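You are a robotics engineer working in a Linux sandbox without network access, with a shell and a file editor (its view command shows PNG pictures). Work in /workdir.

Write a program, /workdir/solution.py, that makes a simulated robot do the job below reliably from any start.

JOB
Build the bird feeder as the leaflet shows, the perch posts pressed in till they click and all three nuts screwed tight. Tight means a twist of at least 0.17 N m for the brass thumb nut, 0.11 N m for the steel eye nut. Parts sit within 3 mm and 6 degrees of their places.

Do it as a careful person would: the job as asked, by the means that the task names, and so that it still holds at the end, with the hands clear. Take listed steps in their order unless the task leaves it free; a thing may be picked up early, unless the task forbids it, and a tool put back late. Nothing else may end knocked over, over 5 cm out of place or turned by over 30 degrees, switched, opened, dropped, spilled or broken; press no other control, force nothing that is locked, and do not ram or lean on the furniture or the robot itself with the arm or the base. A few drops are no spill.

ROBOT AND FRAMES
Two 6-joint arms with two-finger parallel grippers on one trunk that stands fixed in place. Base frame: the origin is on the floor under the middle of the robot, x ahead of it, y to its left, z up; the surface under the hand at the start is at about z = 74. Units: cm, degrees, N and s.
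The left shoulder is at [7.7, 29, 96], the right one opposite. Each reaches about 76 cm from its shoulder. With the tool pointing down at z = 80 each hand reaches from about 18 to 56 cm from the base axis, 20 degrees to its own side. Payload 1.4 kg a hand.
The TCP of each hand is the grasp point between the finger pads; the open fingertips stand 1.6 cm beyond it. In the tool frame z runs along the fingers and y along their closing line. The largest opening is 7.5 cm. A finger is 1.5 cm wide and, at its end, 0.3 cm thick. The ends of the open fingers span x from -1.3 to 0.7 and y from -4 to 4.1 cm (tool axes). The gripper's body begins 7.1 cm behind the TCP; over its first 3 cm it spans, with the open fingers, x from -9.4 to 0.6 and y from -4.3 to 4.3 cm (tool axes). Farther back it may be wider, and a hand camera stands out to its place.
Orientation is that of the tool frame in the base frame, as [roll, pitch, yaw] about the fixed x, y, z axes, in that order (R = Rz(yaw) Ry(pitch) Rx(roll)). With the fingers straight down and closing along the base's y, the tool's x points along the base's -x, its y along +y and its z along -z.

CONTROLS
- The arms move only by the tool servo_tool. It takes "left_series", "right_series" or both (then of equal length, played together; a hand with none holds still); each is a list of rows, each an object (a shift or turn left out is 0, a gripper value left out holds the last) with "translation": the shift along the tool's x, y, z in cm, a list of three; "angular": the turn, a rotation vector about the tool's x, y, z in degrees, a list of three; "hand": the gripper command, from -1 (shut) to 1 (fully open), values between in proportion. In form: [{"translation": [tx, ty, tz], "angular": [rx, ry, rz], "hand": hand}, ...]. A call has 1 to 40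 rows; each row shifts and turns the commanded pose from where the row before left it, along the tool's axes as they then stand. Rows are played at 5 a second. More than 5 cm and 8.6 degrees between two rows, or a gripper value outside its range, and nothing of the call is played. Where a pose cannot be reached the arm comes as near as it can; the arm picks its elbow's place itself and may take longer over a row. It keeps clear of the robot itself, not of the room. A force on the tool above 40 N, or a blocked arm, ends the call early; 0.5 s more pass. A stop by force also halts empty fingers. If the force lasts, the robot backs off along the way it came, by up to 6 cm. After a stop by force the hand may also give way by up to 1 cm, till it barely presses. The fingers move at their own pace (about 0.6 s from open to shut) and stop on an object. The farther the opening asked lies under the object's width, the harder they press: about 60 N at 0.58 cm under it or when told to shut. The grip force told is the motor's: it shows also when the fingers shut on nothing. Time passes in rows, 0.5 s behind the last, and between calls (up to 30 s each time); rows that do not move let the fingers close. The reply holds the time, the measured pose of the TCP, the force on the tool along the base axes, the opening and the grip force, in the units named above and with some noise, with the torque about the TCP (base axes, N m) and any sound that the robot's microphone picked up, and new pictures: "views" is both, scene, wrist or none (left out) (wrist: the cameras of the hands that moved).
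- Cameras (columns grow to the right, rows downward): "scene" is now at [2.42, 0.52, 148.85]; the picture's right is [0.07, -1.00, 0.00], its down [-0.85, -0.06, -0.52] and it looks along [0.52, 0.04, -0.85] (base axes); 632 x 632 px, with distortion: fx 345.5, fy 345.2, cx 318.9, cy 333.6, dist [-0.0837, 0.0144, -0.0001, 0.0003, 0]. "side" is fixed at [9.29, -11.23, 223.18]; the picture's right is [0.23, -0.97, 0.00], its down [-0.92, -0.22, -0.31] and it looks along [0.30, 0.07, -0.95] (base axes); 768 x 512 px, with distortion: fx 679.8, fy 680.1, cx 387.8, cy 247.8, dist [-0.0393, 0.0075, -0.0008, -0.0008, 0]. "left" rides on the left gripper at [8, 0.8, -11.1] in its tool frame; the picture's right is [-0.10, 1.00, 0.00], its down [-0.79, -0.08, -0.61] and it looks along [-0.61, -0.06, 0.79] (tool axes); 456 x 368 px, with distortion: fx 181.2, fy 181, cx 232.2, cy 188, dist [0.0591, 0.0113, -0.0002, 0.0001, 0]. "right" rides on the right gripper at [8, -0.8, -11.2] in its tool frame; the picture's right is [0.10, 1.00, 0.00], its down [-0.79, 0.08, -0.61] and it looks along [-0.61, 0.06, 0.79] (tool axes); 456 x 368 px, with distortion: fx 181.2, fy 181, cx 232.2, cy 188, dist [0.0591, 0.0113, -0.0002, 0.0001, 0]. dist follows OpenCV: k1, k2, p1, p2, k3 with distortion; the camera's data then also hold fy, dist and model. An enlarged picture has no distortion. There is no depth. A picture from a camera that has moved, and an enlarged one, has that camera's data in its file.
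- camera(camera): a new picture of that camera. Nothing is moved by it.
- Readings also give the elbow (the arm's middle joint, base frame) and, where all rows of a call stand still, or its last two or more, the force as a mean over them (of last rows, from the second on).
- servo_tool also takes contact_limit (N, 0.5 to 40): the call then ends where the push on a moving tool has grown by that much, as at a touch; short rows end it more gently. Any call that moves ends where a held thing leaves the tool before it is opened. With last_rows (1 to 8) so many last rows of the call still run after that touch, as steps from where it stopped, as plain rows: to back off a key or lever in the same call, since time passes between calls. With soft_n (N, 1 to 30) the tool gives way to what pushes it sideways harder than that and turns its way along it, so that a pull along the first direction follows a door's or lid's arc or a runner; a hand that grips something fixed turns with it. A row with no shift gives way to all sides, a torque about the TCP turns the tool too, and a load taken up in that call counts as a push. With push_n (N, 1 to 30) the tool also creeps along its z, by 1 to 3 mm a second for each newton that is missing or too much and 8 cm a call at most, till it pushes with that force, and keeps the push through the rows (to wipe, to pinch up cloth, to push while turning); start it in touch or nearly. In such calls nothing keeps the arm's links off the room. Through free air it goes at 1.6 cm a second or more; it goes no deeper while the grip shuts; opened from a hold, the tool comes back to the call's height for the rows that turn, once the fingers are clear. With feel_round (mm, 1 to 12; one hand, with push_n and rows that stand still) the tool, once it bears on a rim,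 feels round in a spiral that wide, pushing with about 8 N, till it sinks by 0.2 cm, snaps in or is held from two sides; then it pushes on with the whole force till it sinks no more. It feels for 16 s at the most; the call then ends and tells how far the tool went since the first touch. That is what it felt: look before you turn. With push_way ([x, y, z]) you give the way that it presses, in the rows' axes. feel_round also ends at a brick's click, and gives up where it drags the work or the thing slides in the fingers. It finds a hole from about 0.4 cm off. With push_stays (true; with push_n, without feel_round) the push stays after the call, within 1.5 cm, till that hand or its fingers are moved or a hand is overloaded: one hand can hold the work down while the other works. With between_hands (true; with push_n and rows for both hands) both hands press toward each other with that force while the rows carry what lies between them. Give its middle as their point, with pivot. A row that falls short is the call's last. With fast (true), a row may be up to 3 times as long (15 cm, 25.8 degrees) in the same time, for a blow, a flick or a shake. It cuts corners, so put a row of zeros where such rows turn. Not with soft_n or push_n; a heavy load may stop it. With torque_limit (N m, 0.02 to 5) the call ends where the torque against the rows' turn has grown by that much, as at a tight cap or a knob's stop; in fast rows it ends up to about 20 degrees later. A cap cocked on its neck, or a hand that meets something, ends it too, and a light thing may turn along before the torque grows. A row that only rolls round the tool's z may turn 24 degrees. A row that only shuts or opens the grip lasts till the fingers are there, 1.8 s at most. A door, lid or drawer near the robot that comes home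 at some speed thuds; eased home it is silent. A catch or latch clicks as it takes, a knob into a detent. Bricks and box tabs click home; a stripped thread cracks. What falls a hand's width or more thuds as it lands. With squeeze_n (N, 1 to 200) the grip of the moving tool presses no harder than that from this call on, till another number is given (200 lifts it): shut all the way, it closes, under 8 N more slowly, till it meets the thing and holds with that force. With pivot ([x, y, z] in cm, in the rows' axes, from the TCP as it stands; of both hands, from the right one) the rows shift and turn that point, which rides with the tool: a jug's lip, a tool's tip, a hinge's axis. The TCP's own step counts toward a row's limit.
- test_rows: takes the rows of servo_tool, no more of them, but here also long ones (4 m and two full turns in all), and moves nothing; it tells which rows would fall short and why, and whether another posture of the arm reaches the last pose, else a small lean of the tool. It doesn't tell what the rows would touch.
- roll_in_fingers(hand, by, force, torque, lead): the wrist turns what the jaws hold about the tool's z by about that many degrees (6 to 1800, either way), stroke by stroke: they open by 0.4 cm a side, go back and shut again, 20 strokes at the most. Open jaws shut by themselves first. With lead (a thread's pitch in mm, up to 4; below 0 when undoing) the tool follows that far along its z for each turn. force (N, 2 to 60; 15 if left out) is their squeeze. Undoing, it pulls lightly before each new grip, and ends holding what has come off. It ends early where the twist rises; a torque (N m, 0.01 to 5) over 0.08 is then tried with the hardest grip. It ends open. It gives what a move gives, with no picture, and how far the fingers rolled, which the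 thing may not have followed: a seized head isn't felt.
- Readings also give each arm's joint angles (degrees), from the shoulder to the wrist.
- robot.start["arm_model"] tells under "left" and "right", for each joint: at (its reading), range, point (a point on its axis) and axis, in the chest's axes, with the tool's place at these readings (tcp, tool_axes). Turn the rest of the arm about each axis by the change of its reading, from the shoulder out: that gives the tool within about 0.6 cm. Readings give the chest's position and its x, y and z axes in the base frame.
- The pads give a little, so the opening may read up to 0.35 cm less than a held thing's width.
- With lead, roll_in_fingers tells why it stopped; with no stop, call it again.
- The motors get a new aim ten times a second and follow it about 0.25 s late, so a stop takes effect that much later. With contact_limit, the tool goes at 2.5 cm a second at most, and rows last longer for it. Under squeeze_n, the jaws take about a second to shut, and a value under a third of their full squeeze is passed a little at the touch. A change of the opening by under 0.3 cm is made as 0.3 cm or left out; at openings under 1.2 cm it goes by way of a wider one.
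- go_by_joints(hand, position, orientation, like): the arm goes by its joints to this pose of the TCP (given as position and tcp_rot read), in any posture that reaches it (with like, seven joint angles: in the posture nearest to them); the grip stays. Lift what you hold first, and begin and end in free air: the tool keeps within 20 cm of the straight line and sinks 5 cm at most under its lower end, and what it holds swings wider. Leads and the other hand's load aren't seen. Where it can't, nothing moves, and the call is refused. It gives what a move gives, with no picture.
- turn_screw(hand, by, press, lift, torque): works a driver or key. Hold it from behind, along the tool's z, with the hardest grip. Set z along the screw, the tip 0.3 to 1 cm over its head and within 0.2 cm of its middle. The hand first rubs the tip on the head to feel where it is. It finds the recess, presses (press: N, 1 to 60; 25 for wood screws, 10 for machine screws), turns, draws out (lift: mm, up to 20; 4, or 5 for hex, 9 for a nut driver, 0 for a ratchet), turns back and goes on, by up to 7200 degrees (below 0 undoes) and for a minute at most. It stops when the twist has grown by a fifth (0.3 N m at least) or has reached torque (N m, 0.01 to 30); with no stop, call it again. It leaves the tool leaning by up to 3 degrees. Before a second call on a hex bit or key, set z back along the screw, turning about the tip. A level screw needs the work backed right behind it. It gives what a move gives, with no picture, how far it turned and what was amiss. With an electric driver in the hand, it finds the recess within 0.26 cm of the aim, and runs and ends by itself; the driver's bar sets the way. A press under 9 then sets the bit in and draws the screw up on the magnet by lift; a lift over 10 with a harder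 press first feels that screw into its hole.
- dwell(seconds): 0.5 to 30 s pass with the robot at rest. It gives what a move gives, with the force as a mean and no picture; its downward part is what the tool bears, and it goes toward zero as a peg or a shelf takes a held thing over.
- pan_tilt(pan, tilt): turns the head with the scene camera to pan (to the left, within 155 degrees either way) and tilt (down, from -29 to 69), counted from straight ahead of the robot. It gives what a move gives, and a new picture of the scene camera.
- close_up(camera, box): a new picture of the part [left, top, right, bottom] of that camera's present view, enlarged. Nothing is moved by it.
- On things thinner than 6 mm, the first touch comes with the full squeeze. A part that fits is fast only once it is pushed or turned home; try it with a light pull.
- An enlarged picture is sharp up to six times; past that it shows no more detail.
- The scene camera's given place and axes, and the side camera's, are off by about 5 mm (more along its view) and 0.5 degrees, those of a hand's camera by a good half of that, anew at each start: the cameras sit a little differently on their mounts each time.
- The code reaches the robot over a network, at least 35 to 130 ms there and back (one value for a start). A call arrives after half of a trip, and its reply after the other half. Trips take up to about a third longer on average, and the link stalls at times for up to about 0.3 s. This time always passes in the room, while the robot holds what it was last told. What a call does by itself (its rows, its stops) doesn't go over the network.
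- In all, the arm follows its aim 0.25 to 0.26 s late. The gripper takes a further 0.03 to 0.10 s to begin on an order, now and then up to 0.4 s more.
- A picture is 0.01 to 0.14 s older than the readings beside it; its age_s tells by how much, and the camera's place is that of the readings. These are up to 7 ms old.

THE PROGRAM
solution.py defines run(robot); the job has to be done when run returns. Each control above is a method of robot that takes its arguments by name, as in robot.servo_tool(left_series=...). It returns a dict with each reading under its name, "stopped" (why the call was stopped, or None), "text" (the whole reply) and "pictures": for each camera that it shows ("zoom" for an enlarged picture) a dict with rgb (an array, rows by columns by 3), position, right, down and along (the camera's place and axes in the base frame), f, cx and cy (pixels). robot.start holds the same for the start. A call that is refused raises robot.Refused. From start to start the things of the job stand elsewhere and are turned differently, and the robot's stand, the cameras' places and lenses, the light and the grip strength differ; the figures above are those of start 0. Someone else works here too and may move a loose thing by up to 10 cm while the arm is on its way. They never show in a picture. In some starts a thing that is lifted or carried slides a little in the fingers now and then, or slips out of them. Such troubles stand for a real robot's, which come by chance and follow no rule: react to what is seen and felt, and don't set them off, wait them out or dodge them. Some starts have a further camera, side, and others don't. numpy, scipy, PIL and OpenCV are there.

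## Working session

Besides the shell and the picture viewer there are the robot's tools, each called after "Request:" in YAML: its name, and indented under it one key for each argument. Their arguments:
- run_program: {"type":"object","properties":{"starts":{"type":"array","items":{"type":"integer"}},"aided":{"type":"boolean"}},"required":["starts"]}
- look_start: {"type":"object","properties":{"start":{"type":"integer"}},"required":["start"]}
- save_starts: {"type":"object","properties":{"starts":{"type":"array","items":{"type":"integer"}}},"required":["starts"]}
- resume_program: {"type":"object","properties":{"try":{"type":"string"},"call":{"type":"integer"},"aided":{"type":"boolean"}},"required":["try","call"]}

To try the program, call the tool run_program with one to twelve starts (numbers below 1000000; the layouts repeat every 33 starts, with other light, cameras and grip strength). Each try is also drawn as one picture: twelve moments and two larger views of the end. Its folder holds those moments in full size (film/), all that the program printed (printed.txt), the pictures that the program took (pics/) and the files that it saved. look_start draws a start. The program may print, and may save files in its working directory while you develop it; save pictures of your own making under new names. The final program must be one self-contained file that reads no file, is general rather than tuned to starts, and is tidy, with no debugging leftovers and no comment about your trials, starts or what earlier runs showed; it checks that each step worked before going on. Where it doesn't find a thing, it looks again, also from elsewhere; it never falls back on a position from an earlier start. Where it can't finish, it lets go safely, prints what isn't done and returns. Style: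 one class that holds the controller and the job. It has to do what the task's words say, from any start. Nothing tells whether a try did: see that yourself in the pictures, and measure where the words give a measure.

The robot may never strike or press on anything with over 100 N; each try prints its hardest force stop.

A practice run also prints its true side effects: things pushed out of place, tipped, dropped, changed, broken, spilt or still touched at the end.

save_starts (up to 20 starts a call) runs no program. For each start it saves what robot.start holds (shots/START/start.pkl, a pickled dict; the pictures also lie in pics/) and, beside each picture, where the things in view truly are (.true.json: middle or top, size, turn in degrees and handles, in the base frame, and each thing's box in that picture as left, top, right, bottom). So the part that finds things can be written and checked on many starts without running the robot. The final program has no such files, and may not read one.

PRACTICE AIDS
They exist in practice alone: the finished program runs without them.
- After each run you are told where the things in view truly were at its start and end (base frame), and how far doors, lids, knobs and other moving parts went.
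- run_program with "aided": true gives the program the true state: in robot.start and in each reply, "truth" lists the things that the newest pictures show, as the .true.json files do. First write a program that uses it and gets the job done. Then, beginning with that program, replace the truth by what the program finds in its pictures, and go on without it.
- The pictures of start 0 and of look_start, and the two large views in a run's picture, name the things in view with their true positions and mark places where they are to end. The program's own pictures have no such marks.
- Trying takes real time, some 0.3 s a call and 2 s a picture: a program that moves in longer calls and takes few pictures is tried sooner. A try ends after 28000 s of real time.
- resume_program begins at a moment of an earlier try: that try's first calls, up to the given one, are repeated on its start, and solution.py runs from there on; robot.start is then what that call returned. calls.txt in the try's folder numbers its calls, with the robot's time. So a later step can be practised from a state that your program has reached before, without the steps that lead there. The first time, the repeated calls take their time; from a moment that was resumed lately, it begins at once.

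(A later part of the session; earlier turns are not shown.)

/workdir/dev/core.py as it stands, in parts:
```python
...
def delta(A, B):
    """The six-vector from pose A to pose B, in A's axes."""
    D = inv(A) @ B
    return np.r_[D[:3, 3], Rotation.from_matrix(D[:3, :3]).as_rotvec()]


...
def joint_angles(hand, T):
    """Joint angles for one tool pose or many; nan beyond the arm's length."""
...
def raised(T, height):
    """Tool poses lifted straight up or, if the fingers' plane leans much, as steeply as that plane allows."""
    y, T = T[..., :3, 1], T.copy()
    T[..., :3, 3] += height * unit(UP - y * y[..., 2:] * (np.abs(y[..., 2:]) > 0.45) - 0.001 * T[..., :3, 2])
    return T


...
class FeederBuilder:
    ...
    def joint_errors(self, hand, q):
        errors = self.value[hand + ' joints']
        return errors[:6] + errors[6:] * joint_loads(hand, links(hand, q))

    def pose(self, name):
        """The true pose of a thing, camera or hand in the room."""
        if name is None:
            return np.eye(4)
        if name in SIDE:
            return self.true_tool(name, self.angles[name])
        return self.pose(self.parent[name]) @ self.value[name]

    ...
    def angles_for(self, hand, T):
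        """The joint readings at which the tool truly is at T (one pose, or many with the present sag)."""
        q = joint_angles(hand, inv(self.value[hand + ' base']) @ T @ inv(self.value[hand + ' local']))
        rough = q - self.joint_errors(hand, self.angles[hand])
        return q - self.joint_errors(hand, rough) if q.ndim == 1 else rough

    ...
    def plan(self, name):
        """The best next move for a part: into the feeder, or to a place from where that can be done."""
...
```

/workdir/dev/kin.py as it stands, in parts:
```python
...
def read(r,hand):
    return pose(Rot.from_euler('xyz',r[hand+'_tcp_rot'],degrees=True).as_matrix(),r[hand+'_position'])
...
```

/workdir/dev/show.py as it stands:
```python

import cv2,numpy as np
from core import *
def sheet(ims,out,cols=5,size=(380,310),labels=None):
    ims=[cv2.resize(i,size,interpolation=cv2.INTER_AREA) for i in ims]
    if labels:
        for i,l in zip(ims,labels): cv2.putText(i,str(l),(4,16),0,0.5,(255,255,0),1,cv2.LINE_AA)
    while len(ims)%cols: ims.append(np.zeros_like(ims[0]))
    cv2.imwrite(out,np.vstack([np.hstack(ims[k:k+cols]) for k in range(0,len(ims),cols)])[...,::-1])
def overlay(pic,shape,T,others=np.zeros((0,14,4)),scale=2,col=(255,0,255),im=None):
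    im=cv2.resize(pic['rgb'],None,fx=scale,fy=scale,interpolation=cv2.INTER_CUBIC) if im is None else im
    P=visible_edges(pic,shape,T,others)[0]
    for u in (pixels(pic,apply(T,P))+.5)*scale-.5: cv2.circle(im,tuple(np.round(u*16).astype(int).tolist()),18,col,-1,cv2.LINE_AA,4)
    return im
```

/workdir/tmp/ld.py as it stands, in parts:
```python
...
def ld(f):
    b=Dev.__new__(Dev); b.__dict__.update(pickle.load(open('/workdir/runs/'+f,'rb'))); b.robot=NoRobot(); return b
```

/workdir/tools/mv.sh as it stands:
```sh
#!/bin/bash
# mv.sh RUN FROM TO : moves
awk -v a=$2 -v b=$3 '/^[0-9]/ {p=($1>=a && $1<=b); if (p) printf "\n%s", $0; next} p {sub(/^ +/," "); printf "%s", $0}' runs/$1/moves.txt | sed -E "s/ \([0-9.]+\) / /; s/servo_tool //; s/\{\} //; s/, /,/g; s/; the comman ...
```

```bash
cd /workdir; cat src/45_choose.py; cat src/50_move.py
```

```text
    # ------------------------------------------------------------ choosing hand, grip and place

    def reach_cost(self, hand, T, lifts, least):
        """How awkward many tool poses are, with the same ones raised; infinite if the joints have less room than `least`."""
        room = np.min([joint_room(self.angles_for(hand, raised(T, z))) for z in lifts], 0)
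        return np.where(room > least, np.maximum(14 - room, 0) ** 2 / 60 + 1.6 * (1 + T[..., 2, 2]), np.inf)

    def crowding_cost(self, hand, T, widths, obstacles, lifts):
        """How tight it is at many tool poses and above them; infinite where the arm has no room."""
        cost = np.zeros(len(T))
        for z in lifts:
            i = np.flatnonzero(cost < np.inf)
            if len(i):
                fingers, body = self.clearances(hand, raised(T[i], z), widths[i], obstacles)
                tight = np.maximum(1.6 - body, 0) ** 2 + 4 * np.maximum(0.13 - fingers, 0)
                cost[i] = np.where((fingers > 0.04) & (body > 0.35), np.maximum(cost[i], tight), np.inf)
        return cost

    def stances(self, hand, T, widths, obstacles, lifts, extra=0.0, room=3):
        """Tool poses to choose from, a row for each grasp.  Their crowding is worked out only when needed."""
        return dict(hand=hand, poses=T, widths=np.broadcast_to(widths, T.shape[:2]), obstacles=obstacles, lifts=lifts,
                    cost=self.reach_cost(hand, T, (0, lifts[-1]), room) + extra, checked=np.zeros(T.shape[:2], bool))

    def cheapest(self, costs, stages, limit=np.inf):
        """The least cost, under a limit, of a grasp with one of its stances at each stage; gives it with
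        the grasp's row and the stances' columns, or None."""
        while len(costs):
            total = costs + sum(stage['cost'].min(1) for stage in stages)
            best = np.argsort(total)[:min(60, np.count_nonzero(total < limit))]
            if not len(best):
                break
            columns = [stage['cost'][best].argmin(1) for stage in stages]
            for stage, column in zip(stages, columns):
                fresh = ~stage['checked'][best, column]
                if fresh[0]:
                    i = best[fresh], column[fresh]
                    stage['cost'][i] += self.crowding_cost(stage['hand'], stage['poses'][i], stage['widths'][i],
                                                           stage['obstacles'], stage['lifts'])
                    stage['checked'][i] = True
                    break
            else:
                return total[best[0]], best[0], [column[0] for column in columns]
        return None

    def free_places(self, name):
        """The places on the floor that a part of this kind may still go to."""
        taken = [self.seat[n] for n in self.seat if kind(n) == kind(name)]
        return [T for T in PLACES[kind(name)].poses if all(apart(T, other)[0] > 1 for other in taken)]

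    def fitting_goal(self, name):
        """The poses in which a part may be put into the feeder."""
        _, keep_above, rises, _ = PLACES[kind(name)]
        tips = [shift(0, 0, 0.17) @ turn(0, a) for a in (5, -5)] if name == 'wedge' else [np.eye(4)]
        turns = alike('thumb' if kind(name) in NUTS else name)
        poses = np.concatenate([self.pose('floor') @ T @ tip @ turns for T in self.free_places(name) for tip in tips])
        return dict(fits=True, poses=poses, plane=(UP, keep_above), extra=0.0,
                    lifts=(0, 1.5, max(4, rises[0] / 2), max(4, rises[0] + 1.5)))

    def leaving(self, name, hand, G, widths, goal, lenient=False):
        """The stances in which a hand may let go of a part at a goal."""
        T = goal['poses'][None] @ G[:, None]
        extra = goal['extra'] + (6 if goal['fits'] else 1) * np.maximum(T[..., 2, :3] @ SIGHT + 0.68, 0)
        if goal['fits']:    # a stretched arm has no reach to spare and no fine control
            extra += 0.0025 * np.maximum(58 - np.nan_to_num(self.angles_for(hand, raised(T, goal['lifts'][-1]))[..., 2]), 0) ** 2
        if goal['fits'] and kind(name) in NUTS:    # the first stroke has to be made with the same grip
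            stroke = 15 * run_lengths((joint_room(self.angles_for(hand, T)) > 4).reshape(len(G), -1, 24)).reshape(extra.shape)
            lean = np.arccos(np.clip(-T[..., 2, 2], -1, 1)) / DEG
            fine = (stroke > 100) & (lean < 32) if lenient else (stroke > 120) & (lean < 27)
            extra += np.where(fine, 0.01 * np.maximum(210 - stroke, 0) + 0.04 * lean, np.inf)
        return self.stances(hand, T, np.maximum(widths + 0.45, 1.25)[:, None], self.obstacles([name]), goal['lifts'], extra, 0.5 if lenient else 3)

    def placing_costs(self, name):
        """For each hand, the least cost of putting a part into the feeder, however it has to lie for that."""
        goal = self.fitting_goal(name)
        G, widths, costs = grasps(name, [goal['plane']] + [ground_under(rests(name)[0], 0)] * (kind(name) not in ('eye', 'post')))
        return {hand: (self.cheapest(costs, [self.leaving(name, hand, G, widths, goal)]) or [np.inf])[0] for hand in SIDE}

    def best_move(self, name, source, goal, slant=False, limit=np.inf):
        """The best way to take a part from a pose to a goal, or None.  The goal keeps what holds for all
        sources of one attitude."""
        attitude = tuple(np.round(source[2], 1))
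        if attitude not in goal:
            G, widths, costs = grasps(name, [bed_of(name, source), goal['plane']])
            costs = costs + 0.5 * self.setbacks * self.rng.random(len(G))
            goal[attitude] = G, widths, costs, [self.leaving(name, hand, G, widths, goal) for hand in SIDE if len(G)]
        G, widths, costs, ends = goal[attitude]
        best = None
        for end in ends:
            usable = np.flatnonzero(costs + end['cost'].min(1) < limit)
            if not len(usable):
                continue
            T, openings, extra = self.approaches(name, source, G[usable], widths[usable], slant)
            start = self.stances(end['hand'], T, openings, end['obstacles'] + self.solids_at(name, source), (0, 1.5, 4), extra)
            some = some_rows(end, usable)
            found = self.cheapest(costs[usable], [start, some], limit)
            end['cost'][usable], end['checked'][usable] = some['cost'], some['checked']
            if found:
                limit, g, (s, t) = found
                best = dict(name=name, hand=end['hand'], cost=limit, grasp=G[usable[g]], width=widths[usable[g]], goal=goal,
                            reach=inv(source) @ T[g, s], opening=openings[g, s], target=goal['poses'][t])
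        return best

    def best_hold(self, name, choices, obstacles, slant=False, way=None, hands=SIDE):
        """The best of some grasps (poses, widths, costs) to take hold of a thing where it is, and perhaps
        to drag it some way; or None."""
        G, widths, costs = choices
        source, best = self.pose(name), None
        T, openings, extra = self.approaches(name, source, G, widths, slant)
        costs, each = (costs[:, None] + extra).ravel() + 0.5 * self.setbacks * self.rng.random(extra.size), T.shape[1]
        T, openings = T.reshape(-1, 1, 4, 4), openings.reshape(-1, 1)
        for hand in hands if len(G) else ():
            stages = [self.stances(hand, T, openings, obstacles, (0, 1.5, 4))]
            if way is not None:
                stages.append(self.stances(hand, shift(*way) @ T, openings, self.obstacles(self.group(name)), (0, 4)))
            found = self.cheapest(costs, stages, best['cost'] if best else np.inf)
            if found:
                cost, k, _ = found
                best = dict(name=name, hand=hand, cost=cost, grasp=G[k // each], width=widths[k // each],
                            reach=inv(source) @ T[k, 0], opening=openings[k, 0])
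        return best

    def best_relay(self, name, giver, grasp, width):
        """The best way to pass a part, which one hand has at some grasp, to the other hand, so that it can be put
        into the feeder; or None."""
        hand, goal, obstacles = OTHER[giver], self.fitting_goal(name), self.obstacles([name])
        G, widths, costs = map(np.concatenate, zip(*[grasps(name, [goal['plane']], pads) for pads in (PAD, PAD[2:], PAD[5:])]))
        for opening, back in itertools.product((width, width + 0.8), (0, 3)):
            fingers, body = gripper_gaps(hand, ALOFT @ G @ shift(0, 0, -back), widths + 1.1, gripper_obstacles(giver, ALOFT @ grasp, opening))
            costs = np.where((body > 1.5) & (fingers > 0.3), costs + 2 * np.maximum(0.6 - fingers, 0), np.inf)
        for g in np.flatnonzero(costs < np.inf):
            view = inv(G[g] @ shift(0, 0, -1) @ self.value[hand + ' eye'])
            unseen = hidden(apply(view, self.shape(name)['points']), moved_solids(view @ grasp, gripper_solids(width))).mean()
            costs[g] += 3 * unseen if unseen < 0.5 else np.inf
        end = self.leaving(name, hand, G, widths, goal)
        usable = [g for g in np.argsort(costs + end['cost'].min(1))[:30] if costs[g] + end['cost'][g].min() < np.inf]
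        if not usable:
            return None
        T, extra = self.meetings(giver, name, grasp, width, obstacles)
        start = self.stances(hand, (T @ inv(grasp))[None] @ G[usable, None], widths[usable, None] + 1.1, obstacles, (0, 4), extra)
        for _ in range(40):
            found = self.cheapest(costs[usable], [start, some_rows(end, usable)])
            if not found:
                break
            cost, g, (m, _) = found
            other = arm_obstacles(giver, self.links_at(giver, T[m]), width) + self.solids_at(name, T[m] @ inv(grasp))
            fingers, body = self.clearances(hand, np.array([raised(start['poses'][g, m], z) for z in (0, 1.5, 4)]), widths[usable[g]] + 1.1, other)
            if fingers.min() > 0.25 and body.min() > 1.4:
                return dict(name=name, hand=hand, cost=cost, grasp=G[usable[g]], width=widths[usable[g]], goal=goal,
                            reach=G[usable[g]], opening=min(widths[usable[g]] + 1.1, 7.5), meeting=T[m])
            start['cost'][:, m] = np.inf
        return None

    def meetings(self, hand, name, grasp, width, obstacles):
        """Tool poses in which a hand may hold out a part, with their costs; low ones are better."""
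        T = np.tile(np.eye(4), (12000, 1, 1))
        T[:, :3, :3] = Rotation.from_quat(self.rng.normal(size=(len(T), 4))).as_matrix()
        T[:, :3, 3] = self.rng.triangular((24, -25, 78), (32, 0, 78), (50, 25, 104), (len(T), 3))
        T = T[joint_room(self.angles_for(hand, T @ shift(0, 0, -4))) > 3]
        room = joint_room(self.angles_for(hand, T))
        T, room = T[room > 8][:1000], room[room > 8][:1000]
        gap = np.minimum(*self.clearances(hand, T, width, obstacles, apply(inv(grasp), self.shape(name)['corners'])))
        return T, np.where(gap > 2.5, 0.2 * (T[:, 2, 3] - 78) + 0.12 * np.maximum(31 - T[:, 0, 3], 0) + np.maximum(20 - room, 0) ** 2 / 150, np.inf)

    def relayed_move(self, name, giver):
        """The best way for a hand to take up a part that has to be turned over by passing it to the other hand; or None."""
        G, widths, costs = grasps(name, [bed_of(name, self.pose(name))])
        for slant in (False,) * 5 + (True,) * 2:
            hold = self.best_hold(name, (G, widths, costs), self.obstacles(), slant, hands=[giver])
            onward = hold and self.best_relay(name, giver, hold['grasp'], hold['width'])
            if onward:
                return dict(hold, cost=hold['cost'] + 0.3 * onward['cost'], goal=onward['goal'], relayed=True)
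            if hold:
                costs = np.where([self.differ(g, hold['grasp']) for g in G], costs, np.inf)
        return None

    def group(self, name):
        """A thing with all that it stands in and all that stands in that."""
        root = self.parent[name] or name
        return [n for n in self.things if root in (n, self.parent[n])]

    def approaches(self, name, source, G, widths, slant):
        """Tool poses that lead to some grasps of a thing, square to them or, with `slant`, also askew."""
        skews, tips = [0], [0]
        if slant and (self.parent[name] or name in STANDS.values() or name == 'floor'):
            tips = [0, 3, -3, 6, -6]
        elif slant:
            skews, tips = [0] if kind(name) in NUTS else [0, 15, -15, 30, -30, 45, -45], [0, 8, -8, 15, -15, 24, -24]
        top = apply(source, self.shape(name)['corners'])[:, 2].max()
        return slanted(source @ G, widths, top - 0.5 * (kind(name) in ('post', 'eye')) - 0.2, skews, tips)

    def footprint(self, name, T):
        return cv2.convexHull(apply(T, self.shape(name)['corners'])[:, :2].astype(np.float32))

    def room_map(self, skip, lanes=(), blind=True):
        """For each square centimetre (x, y + 100), how far it lies from things, lanes, the head's
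        blind spots and the table's rim."""
        free = np.zeros((120, 200), np.uint8)
        cv2.fillConvexPoly(free, np.round(self.table[..., ::-1] + [100, 0]).astype(np.int32), 1)
        free = cv2.dilate(free, np.ones((3, 3), np.uint8))
        points, unseen = self.table_points()
        x, y = points[unseen & blind, :2].astype(int).T
        free[x, y + 100] = 0
        for outline in [self.footprint(n, self.pose(n)) for n in self.things if n not in skip] + list(lanes):
            cv2.fillConvexPoly(free, np.round(outline[..., ::-1] + [100, 0]).astype(np.int32), 0)
        return cv2.distanceTransform(free, cv2.DIST_L2, 5) - 0.5

    def room_at(self, room, name, T):
        x, y = np.round(apply(T, self.shape(name)['edges'][::3, :3])[:, :2] + [0, 100]).astype(int).T
        return room[np.clip(x, 0, 119), np.clip(y, 0, 199)].min()

    def free_spots(self, room, name, count):
        """Well spread places on the table with room round them, those within easy reach first."""
        grid = np.array(list(itertools.product(range(25, 70), range(-48, 49))))
        spare = room[grid[:, 0], grid[:, 1] + 100] - min(self.shape(name)['size'][:2]) / 2
        far = np.hypot(grid[:, 0] - 6, np.abs(grid[:, 1]) - 30)
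        spots = []
        for k in np.argsort(0.05 * np.linalg.norm(grid - [30, 0], axis=1) + 0.3 * np.maximum(far - 46, 0) - np.minimum(spare, 4)):
            if spare[k] > 1 and len(spots) < count and all(np.linalg.norm(grid[k] - p) > 7 for p in spots):
                spots.append(grid[k])
        return spots

    def table_goal(self, name, rest, onward=None, hands=SIDE, lanes=()):
        """Free poses on the table for a part, each with the cost of taking it on to a further goal.  Where that
        cannot be done, those within easy reach of one of some hands are the better."""
        room, poses, extra = self.room_map([name], lanes), [], []
        standing = tilt(rest) < 5 and name not in self.home
        yaws = range(0, self.shape(name)['headings'] if standing else 360, 20)
        if name in self.home:    # it has to be turned back later
            yaws = heading(self.home[name][:2, 0]) + np.arange(-60, 61, 20)
< truncated lines 231-308 >
...  self.note('route', name, passing)
        for margin in (2.8, 2.2, 1.6, 1.2, 0.8):
            passing = passing or self.route(*trip, margin)
        if not passing:
            raise Trouble(f'the {hand} arm finds no free way')
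        self.insist(self.play({hand: self.joint_way(hand, passing, 2.6 if name else 4.7)}, opening))
        if again and self.astray(hand):
            self.go(hand, goal, opening, False)
        elif not name and goal is not PARK:
            self.anchor(hand, self.command[hand])

    def astray(self, hand):
        """Whether a hand in free air is farther from its command than the soft joints explain."""
        far, turned = apart(self.command[hand], self.reading[hand])
        return far > 1.2 or turned > 1.6

    def anchor(self, hand, T):
        """Rows count from the commanded pose, which creeps with many rows and jumps at a stop; a move by joints sets it anew."""
        self.command[hand] = T
        with contextlib.suppress(Trouble):
            self.call('go_by_joints', hand=hand, position=T[:3, 3].tolist(), like=self.reply[hand + '_joint angles'],
                      orientation=Rotation.from_matrix(T[:3, :3]).as_euler('xyz', degrees=True).tolist())

    def insist(self, trouble):
        if trouble:
            raise Trouble(trouble)

    def travel(self, hand, T, opening=None):
        goal = self.angles_for(hand, T)
        if joint_room(goal) < 0:
            raise Trouble(f'the {hand} arm cannot reach a pose')
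        self.go(hand, goal, opening)

    def park(self, hand):
        if np.abs(self.angles[hand] - PARK).max() > 3:
            self.go(hand, PARK)

    def hover(self, hand, T, heights, opening=None):
        """Travels to the first of some heights above a pose that is within reach."""
        height = next((z for z in heights if joint_room(self.angles_for(hand, raised(T, z))) > 2), heights[-1])
        self.travel(hand, raised(T, height), opening)

    def grip(self, hand, opening, force=None):
        """Opens or shuts the fingers with the arm at rest."""
        self.play({hand: [self.command[hand]]}, opening, **({} if force is None else dict(squeeze_n=force)))

    def nudge(self, hand, T, length=2.0, gain=1.0, **options):
        """Moves the tool toward the true pose T by adding a share of what is missing to the present command."""
        aim = self.command[hand] @ step(gain * delta(self.reading[hand], self.commanded(hand, T)))
        return self.play({hand: straight(self.command[hand], aim, length, 5)}, **options)

    def slide(self, hand, way, length, **options):
        """Shifts the tool by a vector of the room, in rows of some length."""
        return self.nudge(hand, shift(*way) @ self.pose(hand), length, **options)

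    def lift(self, hand, height=4.0):
        """Raises the tool by some height, or as much of it as the arm can.  If a heavy thing comes along, the
        hand sets it back and lets go."""
        start, name = self.command[hand], self.held(hand)
        for z in np.linspace(height, 0.5, 12):
            q = self.angles_for(hand, shift(0, 0, z) @ self.pose(hand))
            if np.all((q > JOINT_LOW) & (q < JOINT_HIGH)) and q[2] > min(STRETCHED, self.angles[hand][2]):
                stopped = self.slide(hand, z * UP, 1.0)
                self.insist(stopped != OUT_OF_REACH and stopped)
                break
        if self.reply[hand + '_force'][2] < -5.5:
            self.play({hand: straight(self.command[hand], start, 1.0)})
            if name:
                self.let_go(hand, 'floor' if self.over_floor(name, self.pose(name)) else None)
            raise Trouble(f'something hangs on the {hand} hand')

    def home_in(self, hand, goal, tolerance, tries=4):
        """Nudges the tool to the true pose goal() until it is near enough."""
        for _ in range(tries):
            far, turned = apart(self.pose(hand), goal())
            if far + 0.05 * turned < tolerance:
                break
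            self.insist(self.nudge(hand, goal(), gain=0.7))
            if self.astray(hand) and np.linalg.norm(self.reply[hand + '_force']) > 12:
                raise Trouble(f'the {hand} hand bears on something')

    # ------------------------------------------------------------ handling parts

    def make_sure(self, hand, name, planned):
        """Checks that a thing that a hand is about to take is still near the pose that was planned with."""
        seen = [self.inspect(hand, name)]
        if not seen[0]:
            seen.append(self.inspect('scene', name))
        if False in seen and True not in seen:
            if name not in self.seat and name not in HOLLOW and not self.carrier(name):
                self.forget(name)
            raise Trouble(f'{name} is not where it was')
        middle = self.shape(name)['middle']
        if np.linalg.norm(apply(self.pose(name), middle) - apply(planned, middle)) > 1.5:
            raise Trouble(f'{name} has been moved')

    def close_on(self, move):
        """Brings the open fingers round a thing, by sight, and shuts them."""
        hand, name, width, planned = move['hand'], move['name'], move['width'], self.pose(move['name'])

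        def tool(height=0.0):
            return raised(self.pose(name) @ move['reach'], height)

        if not self.carrier(name):
            self.park(OTHER[hand])
        wider = np.minimum(move['opening'] + np.array([1.2, 0.5, 0]) * (name not in HOLLOW), 7.5)
        fingers, body = self.clearances(hand, np.array([tool()] * 3), wider, self.obstacles((), OTHER[hand]))
        self.hover(hand, tool(), (6, 5, 4), wider[np.argmax((fingers > fingers[2] - 0.02) & (body > min(body[2], 1.5) - 0.02))])
        self.look_around(hand)
        self.make_sure(hand, name, planned)
        self.insist(self.glide(hand, tool(1.8)))
        self.make_sure(hand, name, planned)
        self.home_in(hand, lambda: tool(1.8), 0.22, 2)
        back = (tool(1) - tool())[:3, 3]
        free = back @ self.reply[hand + '_force']
        self.insist(self.slide(hand, tool(0.08)[:3, 3] - self.pose(hand)[:3, 3], 0.3))
        self.inspect(hand, name)
        for _ in range(2):
            if back @ self.reply[hand + '_force'] > free + 5:
                self.insist(self.slide(hand, 0.25 * back, 0.3))
                break
            self.home_in(hand, tool, 0.18, 1)
        self.note('before closing', np.round(delta(self.pose(hand), tool()), 2), self.reply[hand + '_force'])
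        for left in (2, 1, 0):
            self.grip(hand, 0, SQUEEZE.get(kind(name), 45))
            self.note('closed', self.width[hand], width)
            if self.width[hand] < width + 0.1 or not left:
                break
            self.grip(hand, self.width[hand] + 0.6)
        if self.width[hand] < 0.55 * width - 0.1:
            raise Trouble(f'the fingers missed {name}')
        self.pinch[hand] = self.width[hand]

    def pick(self, move):
        """Takes a part from where it lies, or out of the other hand."""
        hand, name, giver = move['hand'], move['name'], self.carrier(move['name'])
        self.close_on(move)
        start, racked = self.command[hand], self.parent[name] == 'rack'
        self.take_hold(hand, name, move['grasp'], apart(move['grasp'], move['reach'])[1], -0.45 < self.width[hand] - move['width'] < 0.1)
        if giver:
            self.grip(giver, max(self.width[giver] + 0.8, 1.25))
            self.insist(self.glide(giver, self.pose(giver) @ shift(0, 0, -4), 1.0))
            self.park(giver)
        else:
            self.lift_out(hand)
        if racked and self.rack_hangs_on(hand):
            self.play({hand: straight(self.command[hand], start, 0.7)})
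            self.let_go(hand, 'rack')
            raise Trouble(f'{name} is wedged in the rack')
        if kind(name) == 'thumb':
            self.check_hub(hand, name)
        if self.inspect(hand, name) is False and not self.inspect('scene', name):
            raise Trouble(f'{name} sits badly in the fingers')
        self.note('in hand', np.round(delta(move['grasp'], inv(self.value[name])) * [1, 1, 1, 57, 57, 57], 2))

    def rack_hangs_on(self, hand):
        """Whether the rack has been raised along with a part."""
        if self.reply[hand + '_force'][2] > -2.0:
            return False
        found = self.fit(self.zoom('scene', apply(self.pose('rack'), SHAPES['rack']['corners']), 3), 'rack', extra=self.slack('rack'))
        self.note('rack', found['score'], found['count'], found['moved'])
        return found['score'] < 0.45 or found['moved'] > 1.3 if found['count'] > 50 else self.reply[hand + '_force'][2] < -3.3

    def check_hub(self, hand, name):
        """Tells from close by which way up a thumb nut is."""
        picture = self.zoom(hand, apply(self.pose(name), SHAPES['thumb']['corners']), 1.2)
        flip = shift(0, 0, 0.93) @ turn(0, 180) @ shift(0, 0, -0.93)
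        as_taken, flipped = (self.fit(picture, name, T, spread(0.1, 1.5))['score'] for T in (self.pose(name), self.pose(name) @ flip))
        self.note('hub', as_taken, flipped)
        if flipped > max(as_taken + 0.09, 0.62):
            self.enter(name, self.value[name] @ flip, spread(0.15, 2), hand)

    def hand_over(self, giver):
        """Passes a part to the other hand, which takes it as the feeder needs it."""
        name = self.held(giver)
        move = self.best_relay(name, giver, inv(self.value[name]), self.width[giver])
        if not move:
            raise Trouble(f'{name} sits badly in the fingers')
        self.note('relay', round(move['cost'], 1), move['width'], move['meeting'][:3, 2:].T, move['grasp'][:3, 2:].T)
        self.travel(giver, move['meeting'])
        self.inspect(giver, name)
        self.pick(move)

    def lift_out(self, hand):
        """Raises a hand, so far that what it holds comes clear of any rod or groove.  What holds fast there is left."""
        name = self.held(hand)
        place = self.guide(name, -1.5, 3)
        if place is None:
            return self.lift(hand)
        if not self.holds_fast(hand):
            self.lift(hand, max(PLACES[kind(name)].rises[0] + 1.5 - self.offsets(name, place)[1].min(), 4))
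            if self.guide(name, 0, 3) is None:
                return None
        self.leave_in(hand, place)
        self.lift(hand)
        raise Trouble(f'{name} holds fast')

    def holds_fast(self, hand):
        """Tries with a light pull whether what a hand holds is fast."""
        start, low = self.command[hand], self.pose(hand)[2, 3]
        for _ in range(6):
            self.slide(hand, 0.25 * UP, 0.13)
            self.note('pulled', round(self.pose(hand)[2, 3] - low, 2), self.reply[hand + '_force'])
            if self.reply[hand + '_force'][2] < -6:
                self.play({hand: straight(self.command[hand], start, 0.3)})
                return True
            if self.pose(hand)[2, 3] > low + 0.6:
                break
        return False

    def leave_in(self, hand, place):
        """Lets go of a part that holds fast at its place; a post or nut then only needs fastening."""
        name = self.held(hand)
        if kind(name) not in FASTENED:
            return self.let_go(hand, 'floor')
        height = np.clip(self.offsets(name, place)[1][0], 0, PLACES[kind(name)].rises[0] - 0.2)
        self.seat[name] = place = shift(*place[:3, 3]) @ turn(2, heading((inv(self.pose('floor')) @ self.pose(name))[:2, 0]))
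        self.enter(name, shift(0, 0, height) @ self.followed(name, place), spread((0.04, 0.04, 0.1), (0.4, 0.4, 4)), 'floor')
        return self.grip(hand, WRENCH[kind(name)][0] if kind(name) in NUTS else 3.0)

    def take_hold(self, hand, name, grasp, slant, square):
        """Tells the filter that the fingers have shut on a thing, which centres and mostly squares it."""
        self.attach(name, hand)
        A, pitch = adjoint(grasp), (1 if kind(name) == 'thumb' else 5) + slant
        self.loosen(name, A @ spread((0.05 + slant / 60, 0.5, 0.04 + slant / 100), (5 + slant, pitch / 6, 8 + slant)) @ A.T)
        across = [1, 3, 5]

        def linearise():
            held = self.value[name] @ grasp
            return (adjoint(inv(grasp)) @ self.rates(name, hand))[across], delta(held, np.eye(4))[across]

        self.update(*linearise(), (spread(0.03, 0.6) if square else spread(0.2, 20))[across][:, across], 3, linearise)

    def let_go(self, hand, parent):
        name = self.held(hand)
        self.grip(hand, max(self.width[hand] + 0.5, 1.25))
        self.attach(name, parent)
        self.loosen(name, spread((0.1, 0.1, 0.2), 1.5 if self.guide(name) is None else 0.6))

    def destination(self, hand, goal, heights=(0.35, 0.1)):
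        """The best of a goal's poses for a part as it now sits in the fingers, with room for the hand some way above; or None."""
        name = self.held(hand)
        for height, lenient in [(heights[0], False)] + [(height, True) for height in heights]:
            higher = dict(goal, poses=shift(0, 0, height) @ goal['poses'])
            found = self.cheapest(np.zeros(1), [self.leaving(name, hand, inv(self.value[name])[None], np.array([self.width[hand]]), higher, lenient)])
            if found:
                return goal['poses'][found[2][0]]
        return None

    def lay(self, name, rest, near):
        """Tells the filter that a thing lies on the table as in the pose `rest`, close to another pose."""
        middle, R = self.shape(name)['middle'], near[:3, :3] @ rest[:3, :3].T
        T = turn(2, heading((R[0, 0] + R[1, 1], R[1, 0] - R[0, 1]))) @ rest
        T[:2, 3] += (apply(near, middle) - apply(T, middle))[:2]
        self.enter(name, T, level_spread(T, middle, 0.4, 6))

    def put_down(self, hand, T, gap=0.0):
        """Sets a part on the table; where the hand cannot get so low, it leaves a gap under the part."""
        name = self.held(hand)

        def tool(height=0.0):
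            return shift(0, 0, gap + height) @ T @ inv(self.value[name])

        self.hover(hand, tool(), (4, 3, 2))
        self.look_around(hand)
        self.inspect(hand, name)
        self.insist(self.glide(hand, tool(0.5)))
        self.home_in(hand, lambda: tool(0.5), 0.25, 2)
        self.insist(self.slide(hand, (tool(-0.12)[2, 3] - self.pose(hand)[2, 3]) * UP, 0.15))
        self.note('put', np.round(delta(self.pose(name), T), 2), self.reply[hand + '_force'])
        self.let_go(hand, None)
        self.grip(hand, min(self.width[hand] + 0.7, 7.5))
        self.lay(name, T, self.pose(name))
        self.lift(hand)
        self.make_sure(hand, name, self.pose(name))

    def carry_out(self, move):
        self.pick(move)
        if move.get('relayed'):
            self.hand_over(move['hand'])
        self.deliver(move['name'], move['goal'])

    def deliver(self, name, goal):
        hand = self.carrier(name)
        target = self.destination(hand, goal)
        if target is None:
            raise Trouble(f'{name} sits badly in the fingers')
        (self.fit_in if goal['fits'] else self.put_down)(hand, target)
```

```bash
cd /workdir; sed -n 228,312p <(cat src/45_choose.py src/50_move.py); grep -n "STRETCHED" src/*.py; sed -n '/^def joint_room/,/^$/p;/^def joint_angles/,/^$/p' src/00_head.py
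```

```text
        yaws = range(0, self.shape(name)['headings'] if standing else 360, 20)
        if name in self.home:    # it has to be turned back later
            yaws = heading(self.home[name][:2, 0]) + np.arange(-60, 61, 20)
        for (x, y), yaw in itertools.product(self.free_spots(room, name, 14), yaws):
            T = shift(x, y, TABLE) @ turn(2, yaw) @ rest
            spare = self.room_at(room, name, T)
            if spare > 1:
                move = onward and self.best_move(name, T, onward, limit=min(extra, default=5) + 3)
                poses += list(T @ alike(name)) if standing else [T]
                far = min(np.hypot(x - 6, y - 30 * SIDE[hand]) for hand in hands)
                cost = move['cost'] if move else DEAD_END + 0.3 * max(far - 42, 0) + 0.3 * max(3 - spare, 0) + 0.3 * self.rng.random()
                extra += [cost] * (len(poses) - len(extra))
        return self.resting_goal(poses or [shift(999, 0, TABLE) @ rest], extra or [DEAD_END])

    def resting_goal(self, poses, extra):
        return dict(fits=False, poses=np.array(poses), extra=np.array(extra), lifts=(0, 1.5, 4), plane=ground_under(poses[0]))

    def move_to(self, name, goal, limit=np.inf):
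        """The best way to take a part from where it is to a goal, askew only if that helps much."""
        move = self.best_move(name, self.pose(name), goal, False, limit)
        if not move or (goal['fits'] and move['cost'] > 4):
            move = self.best_move(name, self.pose(name), goal, True, move['cost'] if move else limit) or move
        return move

    def plan(self, name):
        """The best next move for a part: into the feeder, or to a place from where that can be done."""
        fitting = self.fitting_goal(name)
        move = self.move_to(name, fitting, DEAD_END)
        if (move and move['cost'] < 5) or kind(name) == 'pane' or not self.can_take(name):
            return move
        costs = self.placing_costs(name)
        hands = [hand for hand in sorted(SIDE, key=costs.get) if costs[hand] < min(costs.values()) + 3] or list(SIDE)
        if tilt(self.pose(name)) > 20 and kind(name) != 'post':
            hands = [OTHER[hand] for hand in hands]
            for relayed in filter(None, (self.relayed_move(name, hand) for hand in hands)):
                if relayed['cost'] < (move['cost'] if move else DEAD_END):
                    return relayed
        for goal in self.stopovers(name, fitting, hands):
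            move = self.move_to(name, goal, move['cost'] - 1.5 if move else np.inf) or move
            if move:
                break
        return move

    def stopovers(self, name, fitting, hands):
        """Goals on the table from which a part may get on into the feeder, the most promising first."""
        first, *others = self.ways_to_rest(name)
        laid = self.table_goal(name, first, fitting, hands)
        if kind(name) == 'post' and (laid['extra'].min() > 6 or tilt(self.pose(name)) < 20):
            stood = self.table_goal(name, rests(name)[1], fitting, hands)
            yield stood
            laid = self.table_goal(name, first, stood, hands)
        yield laid
        for rest in others:
            yield self.table_goal(name, rest, fitting, hands)

    def ways_to_rest(self, name):
        """The poses in which a part may be put on the table: as it was laid out, else those nearest to its present attitude."""
        first, *others = rests(name)
        return [first] + sorted(others, key=lambda T: -T[2, 2] * self.pose(name)[2, 2] - np.abs(T[2, :2] * self.pose(name)[2, :2]).sum())[:2]

    def can_take(self, name, skip=(), more=()):
        """The best hold on a part where it lies, with some things left out and some obstacles added.  The
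        hand must also be able to set it down again."""
        G, widths, costs = grasps(name, [bed_of(name, self.pose(name))])
        if len(G):
            costs[np.min([gripper_gaps(hand, self.pose(name) @ G, widths, [])[1] for hand in SIDE], 0) < 0.35] = np.inf
        return self.best_hold(name, (G, widths, costs), self.obstacles(skip) + list(more), True)

    # ------------------------------------------------------------ travelling

    def go(self, hand, goal, opening=None, again=True):
        """Takes an arm through free air to some joint readings; with a load it goes low and slowly."""
        if hand in self.adrift or self.astray(hand):
            self.adrift.discard(hand)
            self.anchor(hand, self.reading[hand])
        name = self.held(hand)
        load = None if name is None else apply(self.value[name], self.shape(name)['points'])
        skip = [n for n in self.things if name and name in (n, self.parent[n])]
        trip = hand, self.angles[hand], goal, max(self.width[hand], opening or 0), self.obstacles(skip, OTHER[hand]), load
        passing = name and self.low_route(*trip)
        self.note('route', name, passing)
        for margin in (2.8, 2.2, 1.6, 1.2, 0.8):
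            passing = passing or self.route(*trip, margin)
        if not passing:
            raise Trouble(f'the {hand} arm finds no free way')
src/00_head.py:24:STRETCHED = 30    # with the elbow straighter than this, the soft arm starts to swing
src/00_head.py:167:    low = np.maximum(JOINT_LOW, [-148, -88, STRETCHED, -88, 15, -118])
src/30_class.py:327:        if not q[2] > min(STRETCHED - 3, self.angles[hand][2] - 1):
src/50_move.py:75:            if np.all((q > JOINT_LOW) & (q < JOINT_HIGH)) and q[2] > min(STRETCHED, self.angles[hand][2]):
def joint_angles(hand, T):
    """Joint angles for one tool pose or many; nan beyond the arm's length."""
    s = SIDE[hand]
    wrist = (T @ [-4.39, 0, -16.63, 1])[..., :3] - [6, 30 * s, 96]
    swing = np.arctan2(wrist[..., 1], wrist[..., 0])
    local = turn(2, -swing / DEG) @ T
    pitch = (np.arctan2(local[..., 0, 2], local[..., 2, 2]) + 1) % (2 * np.pi) - 1
    side = np.arcsin(np.clip(-local[..., 1, 2], -1, 1))
    out = np.hypot(wrist[..., 0], wrist[..., 1]) - 2 - 7.4 * np.sin(pitch)
    high = wrist[..., 2] - 7.4 * np.cos(pitch)
    upper, fore = 26.4, np.hypot(24.5, 6)
    cosine = (out ** 2 + high ** 2 - upper ** 2 - fore ** 2) / (2 * upper * fore)
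    bend = np.arccos(np.where(np.abs(cosine) <= 1, cosine, np.nan))
    shoulder = np.arctan2(out, high) - np.arctan2(fore * np.sin(bend), upper + fore * np.cos(bend))
    elbow = bend + np.arctan2(6, 24.5)
    rest = turn(0, -side / DEG) @ turn(1, -pitch / DEG) @ local
    roll = np.arctan2(rest[..., 1, 0], rest[..., 0, 0])
    return np.stack([-s * swing, shoulder, elbow, pitch - shoulder - elbow,
                     np.pi / 2 - s * side, -s * roll], -1) / DEG

def joint_room(q):
    """Degrees left to the nearest joint stop or to the stretched elbow; negative beyond them."""
    low = np.maximum(JOINT_LOW, [-148, -88, STRETCHED, -88, 15, -118])
    high = np.minimum(JOINT_HIGH, [173, 118, 165, 88, 165, 118])
    return np.nan_to_num(np.minimum(q - low, high - q).min(-1), nan=-99)
```

```bash
cd /workdir; cat tmp/ld.py; tools/mv.sh 046_start87 839 846; tools/mv.sh 046_start87 937 943; tools/mv.sh 046_start47 759 767
```

```text
import sys,pickle,time; sys.path.insert(0,'/workdir/dev')
from rig import *
class NoRobot:
    n=0;t=0
def ld(f):
    b=Dev.__new__(Dev); b.__dict__.update(pickle.load(open('/workdir/runs/'+f,'rb'))); b.robot=NoRobot(); return b

840 1007.8 rows[35] r p[-5.65,-50.01,89.06] F[0.5,0.0,0.8] M[0.01,0.0,0.01] w1.2 f0.0 lag r 0.17 0.42
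841 1016.1 rows[34] l p[62.53,49.56,88.24] F[-4.3,0.8,12.0] M[0.21,-0.01,0.01] w4.75 f0.1 lag l 1.52 2.52
842 1016.9 go_by_joints {'hand': 'left','position': [62.53,49.56,88.24],'like': [-23.0,63.2,0.0,34.6,63.0,90.4,105.4],'orientation': [-161.29999999999998,-4.600000000000007,-52.300000000000004]} rows[0] l p[62.38,49.55,8
843 1017.9 rows[2] l p[61.69,48.88,86.65] F[1.4,0.1,0.8] M[0.03,0.04,0.0] w4.75 f0.0 lag l 0.47 0.81
844 1018.6 go_by_joints {'hand': 'left','position': [62.01859044920644,48.88700931636259,86.98161532061587],'like': [-22.8,64.2,0.0,35.1,64.7,90.4,105.3],'orientation': [-163.7531391348709,-4.1091368530331165,-52.4849239


938 1128.8 rows[21] l p[60.51,46.84,89.22] F[-11.2,-2.0,13.5] M[0.41,-0.3,0.13] w4.6 f0.0 lag l 2.32 4.68
939 1129.6 go_by_joints {'hand': 'left','position': [60.51,46.84,89.22],'like': [-22.2,62.3,0.0,32.6,71.6,87.4,103.4],'orientation': [-167.4,-5.4999999999999885,-55.3]} rows[0] l p[61.11,46.9,88.85] F[2.9,1.1,-0.6] M[0.0
940 1130.8 rows[3] l p[60.53,47.02,87.87] F[-3.4,-0.9,-0.7] M[0.08,-0.25,0.01] w4.67 f0.1 lag l 1.60 3.97
941 1131.5 go_by_joints {'hand': 'left','position': [59.12583320210616,46.40543076473141,87.40443946284935],'like': [-22.3,63.1,0.0,34.0,70.0,87.8,103.7],'orientation': [-171.83246514904272,-4.020729484172276,-54.4372711


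761 896.9 rows[30] l p[-5.7,50.03,89.04] F[-0.8,1.6,0.1] M[0.03,-0.02,0.03] w2.28 f0.1 lag l 0.16 0.36
762 906.5 rows[40] r p[61.81,-17.08,88.09] F[-2.9,0.0,-0.6] M[0.04,-0.02,-0.02] w2.56 f0.1
763 907.2 rows[1] r p[61.64,-16.46,87.46] F[-0.1,0.4,0.8] M[0.01,0.02,-0.03] w2.56 f0.1 lag r 0.21 0.22
764 908.0 go_by_joints {'hand': 'right','position': [61.70862718618548,-16.374730044844853,87.28250435465506],'like': [2.8,67.5,0.0,32.6,64.9,36.4,-80.2],'orientation': [-167.93480278962645,54.30688940985533,-83.22247284
```

```bash
cd /workdir; ls runs/046_start87 | grep -v '^f0\|snap' | head -20; ls runs/046_start87/film; cat tools/pics.py | head -30; tail -30 runs/046_start87/printed.txt | cut -c1-250
```

```text
calls.txt
film
film.png
moves.txt
out.txt
pics
printed.txt
solution.py
survey179.jpg
survey33.jpg
survey859.jpg
survey878.jpg
survey898.jpg
survey913.jpg
survey937.jpg
00_0s.png
01_34s.png
02_86s.png
03_136s.png
04_193s.png
05_282s.png
06_349s.png
07_484s.png
08_676s.png
09_836s.png
10_980s.png
11_1132s.png
#!/usr/bin/env python3
"""pics.py [RUN] k1 k2 ... | a-b  -> tmp/a.jpg of the fit overlays"""
import sys,glob,os,cv2; sys.path.insert(0,'/workdir/dev')
from show import sheet
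a=sys.argv[1:]; d=sorted(glob.glob('/workdir/runs/*_start*'))[-1]
if '_' in a[0]: d='/workdir/runs/'+a.pop(0)
fs=sorted(glob.glob(d+'/f0*.jpg')+glob.glob(d+'/f1*.jpg')+glob.glob(d+'/f2*.jpg')); out=[]
for x in a:
    lo,hi=(map(int,x.split('-')) if '-' in x else (int(x),int(x)))
    out+=[f for f in fs if lo<=int(f[-8:-4])<=hi] or [f for f in fs if int(f[-8:-4])<=lo][-1:]
n=len(out); cols=1 if n==1 else 2 if n<=4 else 3 if n<=9 else 4 if n<=16 else 5
w={1:800,2:600,3:450,4:360,5:300}[cols]
if os.path.exists('/workdir/tmp/a.jpg'): os.remove('/workdir/tmp/a.jpg')
sheet([cv2.imread(f)[...,::-1] for f in out],'/workdir/tmp/a.jpg',cols,(w,int(w*.8)),[f[-8:-4] for f in out])
```

View /workdir/runs/046_start87/film/11_1132s.png

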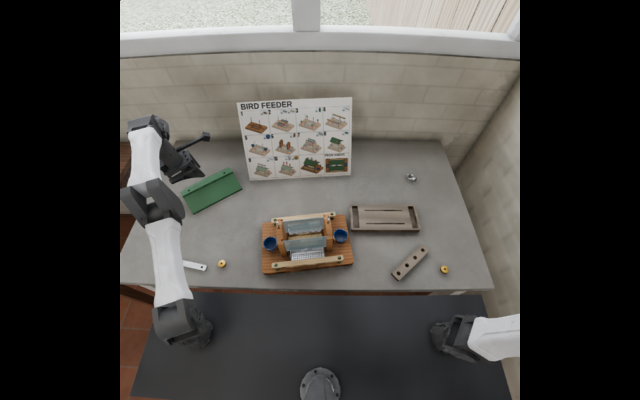

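View /workdir/runs/046_start87/survey859.jpg

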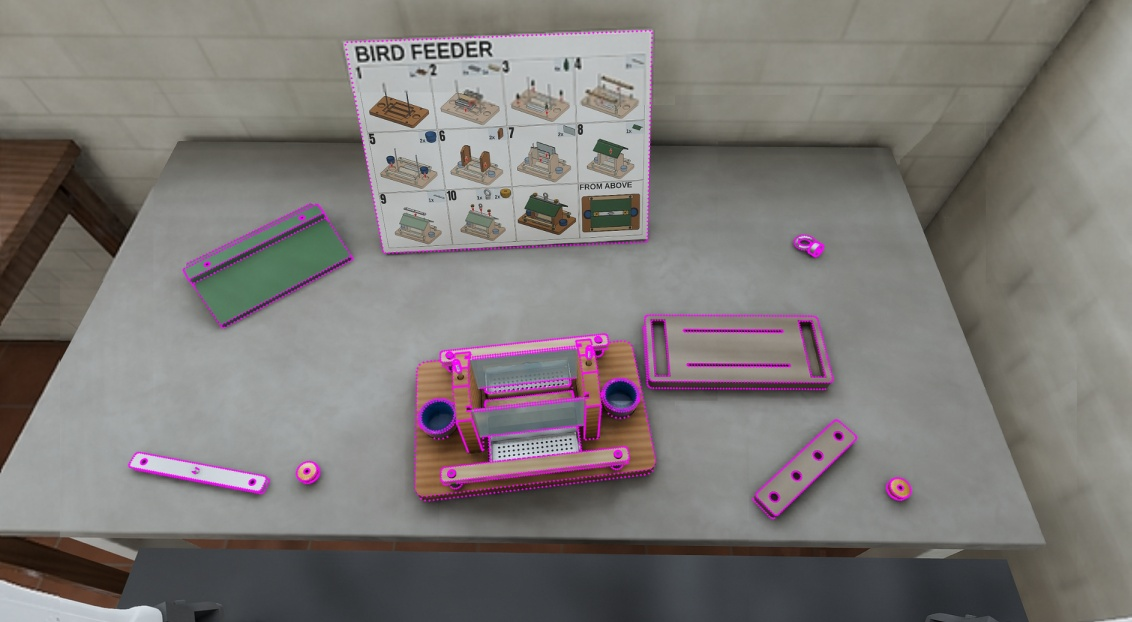

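```bash
cd /workdir; sed -n '/^def raised/,/^$/p' src/*.py; cat > tmp/t1.py <<'E'
exec(open('tmp/ld.py').read())
np.set_printoptions(precision=2,suppress=True,linewidth=200)
for f,name in (('046_start87/snap0839.pkl','roof'),('046_start47/snap0759.pkl','pane 2')):
    b=ld(f)
    m=b.plan(name)
    T=b.pose(name)@m['reach']
    print(m['hand'],m['cost'],T[:3,3],T[:3,2])
    for z in (0,1.8,4,5,6): print(z,b.angles_for(m['hand'],raised(T,z)))
    g=f.replace('0839','0846').replace('0759','0767')
    b2=ld(g)
    T2=b2.pose(name)@m['reach']
    print('after',T2[:3,3]-T[:3,3],b2.angles[m['hand']])
    for z in (0,1.8,4,5,6): print(z,b2.angles_for(m['hand'],raised(T2,z)))
    print(b.value[m['hand']+' joints'],b2.value[m['hand']+' joints'],sep='\n')
E
python3 tmp/t1.py; grep -n "^84[1-6]\|^76[2-7]" runs/046_start87/moves.txt | cut -c1-420 | tail -8
```

```text
def raised(T, height):
    """Tool poses lifted straight up or, if the fingers' plane leans much, as steeply as that plane allows."""
    y, T = T[..., :3, 1], T.copy()
    T[..., :3, 3] += height * unit(UP - y * y[..., 2:] * (np.abs(y[..., 2:]) > 0.45) - 0.001 * T[..., :3, 2])
    return T

left 4.744928966893045 [62.09 47.   80.33] [ 0.16  0.02 -0.99]
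0 [-22.76  64.78  44.82  53.66  90.29 105.3 ]
1.8 [-22.72  64.14  41.97  57.15  90.29 105.34]
4 [-22.67  64.05  37.15  62.06  90.3  105.38]
5 [-22.65  64.38  34.24  64.64  90.3  105.41]
6 [-22.63  65.08  30.58  67.6   90.31 105.43]
after [ 0.09  0.02 -0.03] [-22.6   64.84  33.74  65.19  90.39 105.46]
0 [-22.66  73.24  27.64  62.27  90.02 105.28]
1.8 [-22.62  75.51  18.97  68.68  90.02 105.32]
4 [nan nan nan nan nan nan]
5 [nan nan nan nan nan nan]
6 [nan nan nan nan nan nan]
[-0.02  0.2  -0.33  7.12 -1.95 -0.13  0.    0.06  0.09  0.38  1.55  0.  ]
[-0.06  0.17 -0.49  7.27 -1.9  -0.28  0.    0.07  0.09  0.41  1.57  0.  ]
right 8.56180366825907 [ 61.06 -16.46  81.33] [ 0.12  0.81 -0.57]
0 [  2.91  69.67  42.53  52.64  36.22 -79.94]
1.8 [  2.91  68.62  40.5   55.73  36.22 -79.95]
4 [  2.9   67.92  36.88  60.06  36.22 -79.96]
5 [  2.9   67.89  34.66  62.31  36.22 -79.97]
6 [  2.89  68.12  31.93  64.81  36.22 -79.97]
after [-0.1  -0.07 -0.  ] [  2.84  67.68  32.58  64.68  36.31 -80.14]
0 [nan nan nan nan nan nan]
1.8 [nan nan nan nan nan nan]
4 [nan nan nan nan nan nan]
5 [nan nan nan nan nan nan]
6 [nan nan nan nan nan nan]
[ 0.05  0.18 -0.   -1.4  -0.38  2.81  0.    0.04  0.05  0.49  1.28 -0.  ]
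[ 0.04  0.2  -0.02 -1.4  -0.39  2.8   0.    0.04  0.05  0.49  1.26 -0.  ]
758:765 945.1 (2.6) servo_tool {} rows[3] r p[33.54, 3.99, 93.61] F[1.1, 1.6, 0.2] M[0.0, 0.01, -0.01] w0.2 f52.0
813:841 1016.1 (8.7) servo_tool {} rows[34] l p[62.53, 49.56, 88.24] F[-4.3, 0.8, 12.0] M[0.21, -0.01, 0.01] w4.75 f0.1
815:842 1016.9 (1.1) go_by_joints {'hand': 'left', 'position': [62.53, 49.56, 88.24], 'like': [-23.0, 63.2, 0.0, 34.6, 63.0, 90.4, 105.4], 'orientation': [-161.29999999999998, -4.600000000000007, -52.300000000000004]} rows[0] l p[62.38, 49.55, 87.9] F[-1.1, -0.8, 0.3] M[0.0, 0.05, -0.04] w4.75 f0.1
816:843 1017.9 (1.2) servo_tool {} rows[2] l p[61.69, 48.88, 86.65] F[1.4, 0.1, 0.8] M[0.03, 0.04, 0.0] w4.75 f0.0
818:844 1018.6 (0.8) go_by_joints {'hand': 'left', 'position': [62.01859044920644, 48.88700931636259, 86.98161532061587], 'like': [-22.8, 64.2, 0.0, 35.1, 64.7, 90.4, 105.3], 'orientation': [-163.7531391348709, -4.1091368530331165, -52.48492397153201]} rows[0] l p[61.78, 48.92, 86.72] F[-2.4, 0.0, -0.2] M[-0.01, 0.02, 0.01] w4.75 f0.0
```

```bash
cd /workdir; cat > tmp/t1.py <<'E'
exec(open('tmp/ld.py').read())
np.set_printoptions(precision=2,suppress=True,linewidth=200)
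for f,name in (('046_start87/snap0839.pkl','roof'),('046_start47/snap0759.pkl','pane 2')):
    b=ld(f)
    m=b.plan(name); h=m['hand']
    T=b.pose(name)@m['reach']
    g=f.replace('0839','0846').replace('0759','0767')
    b2=ld(g)
    T2=b2.pose(name)@m['reach']
    print(delta(T,T2)*[1,1,1,57,57,57])
    for k in (' base',' local'):
        print(k,delta(np.eye(4),b.value[h+k])*[1,1,1,57,57,57],delta(np.eye(4),b2.value[h+k])*[1,1,1,57,57,57])
    for bb in (b,b2):
        print('true q',joint_angles(h, inv(bb.value[h + ' base']) @ T2 @ inv(bb.value[h + ' local'])), 'err',bb.joint_errors(h,bb.angles[h]))
    print(b2.pose(h)[:3,3], b2.reading[h][:3,3], T2[:3,3], delta(b2.pose(h),T2)*[1,1,1,57,57,57])
E
python3 tmp/t1.py
```

```text
[ 0.04 -0.08  0.05 -0.01  0.11  0.12]
 base [ 4.17 -1.35 -0.26 -0.79 -0.9   0.02] [ 4.14 -1.48 -0.29 -0.83 -0.91  0.06]
 local [-0. -0. -0.  0.  0. -0.] [-0.43  1.26 -0.04  0.08 -0.14 -0.06]
true q [-22.79  66.15  44.26  61.22  88.22 105.03] err [-0.02  0.48  0.11  7.17 -1.95 -0.13]
true q [-22.72  74.27  27.66  69.72  88.11 105.  ] err [-0.06  1.    0.02  7.44 -1.91 -0.28]
[60.61 46.51 84.89] [61.93 48.82 86.72] [62.18 47.02 80.29] [ 0.19 -0.95  4.79  0.47  0.5   0.13]
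[ 0.04  0.09 -0.07 -6.2  -1.76  6.36]
 base [ 0.02 -0.42  0.18 -0.11 -0.48  0.05] [ 0.02 -0.42  0.18 -0.11 -0.48  0.04]
 local [ 0. -0.  0. -0.  0. -0.] [ 0.05 -0.01 -0.07 -0.   -0.07  0.  ]
true q [  2.2     nan    nan    nan  33.23 -80.36] err [ 0.05  0.35  0.22 -1.34 -0.38  2.81]
true q [  2.31    nan    nan    nan  33.3  -80.19] err [ 0.04  0.65  0.23 -1.23  0.09  2.8 ]
[ 60.99 -16.64  87.41] [ 61.65 -16.39  87.35] [ 60.96 -16.53  81.33] [ 4.89  0.63  3.56 -6.23 -1.79  6.43]
```

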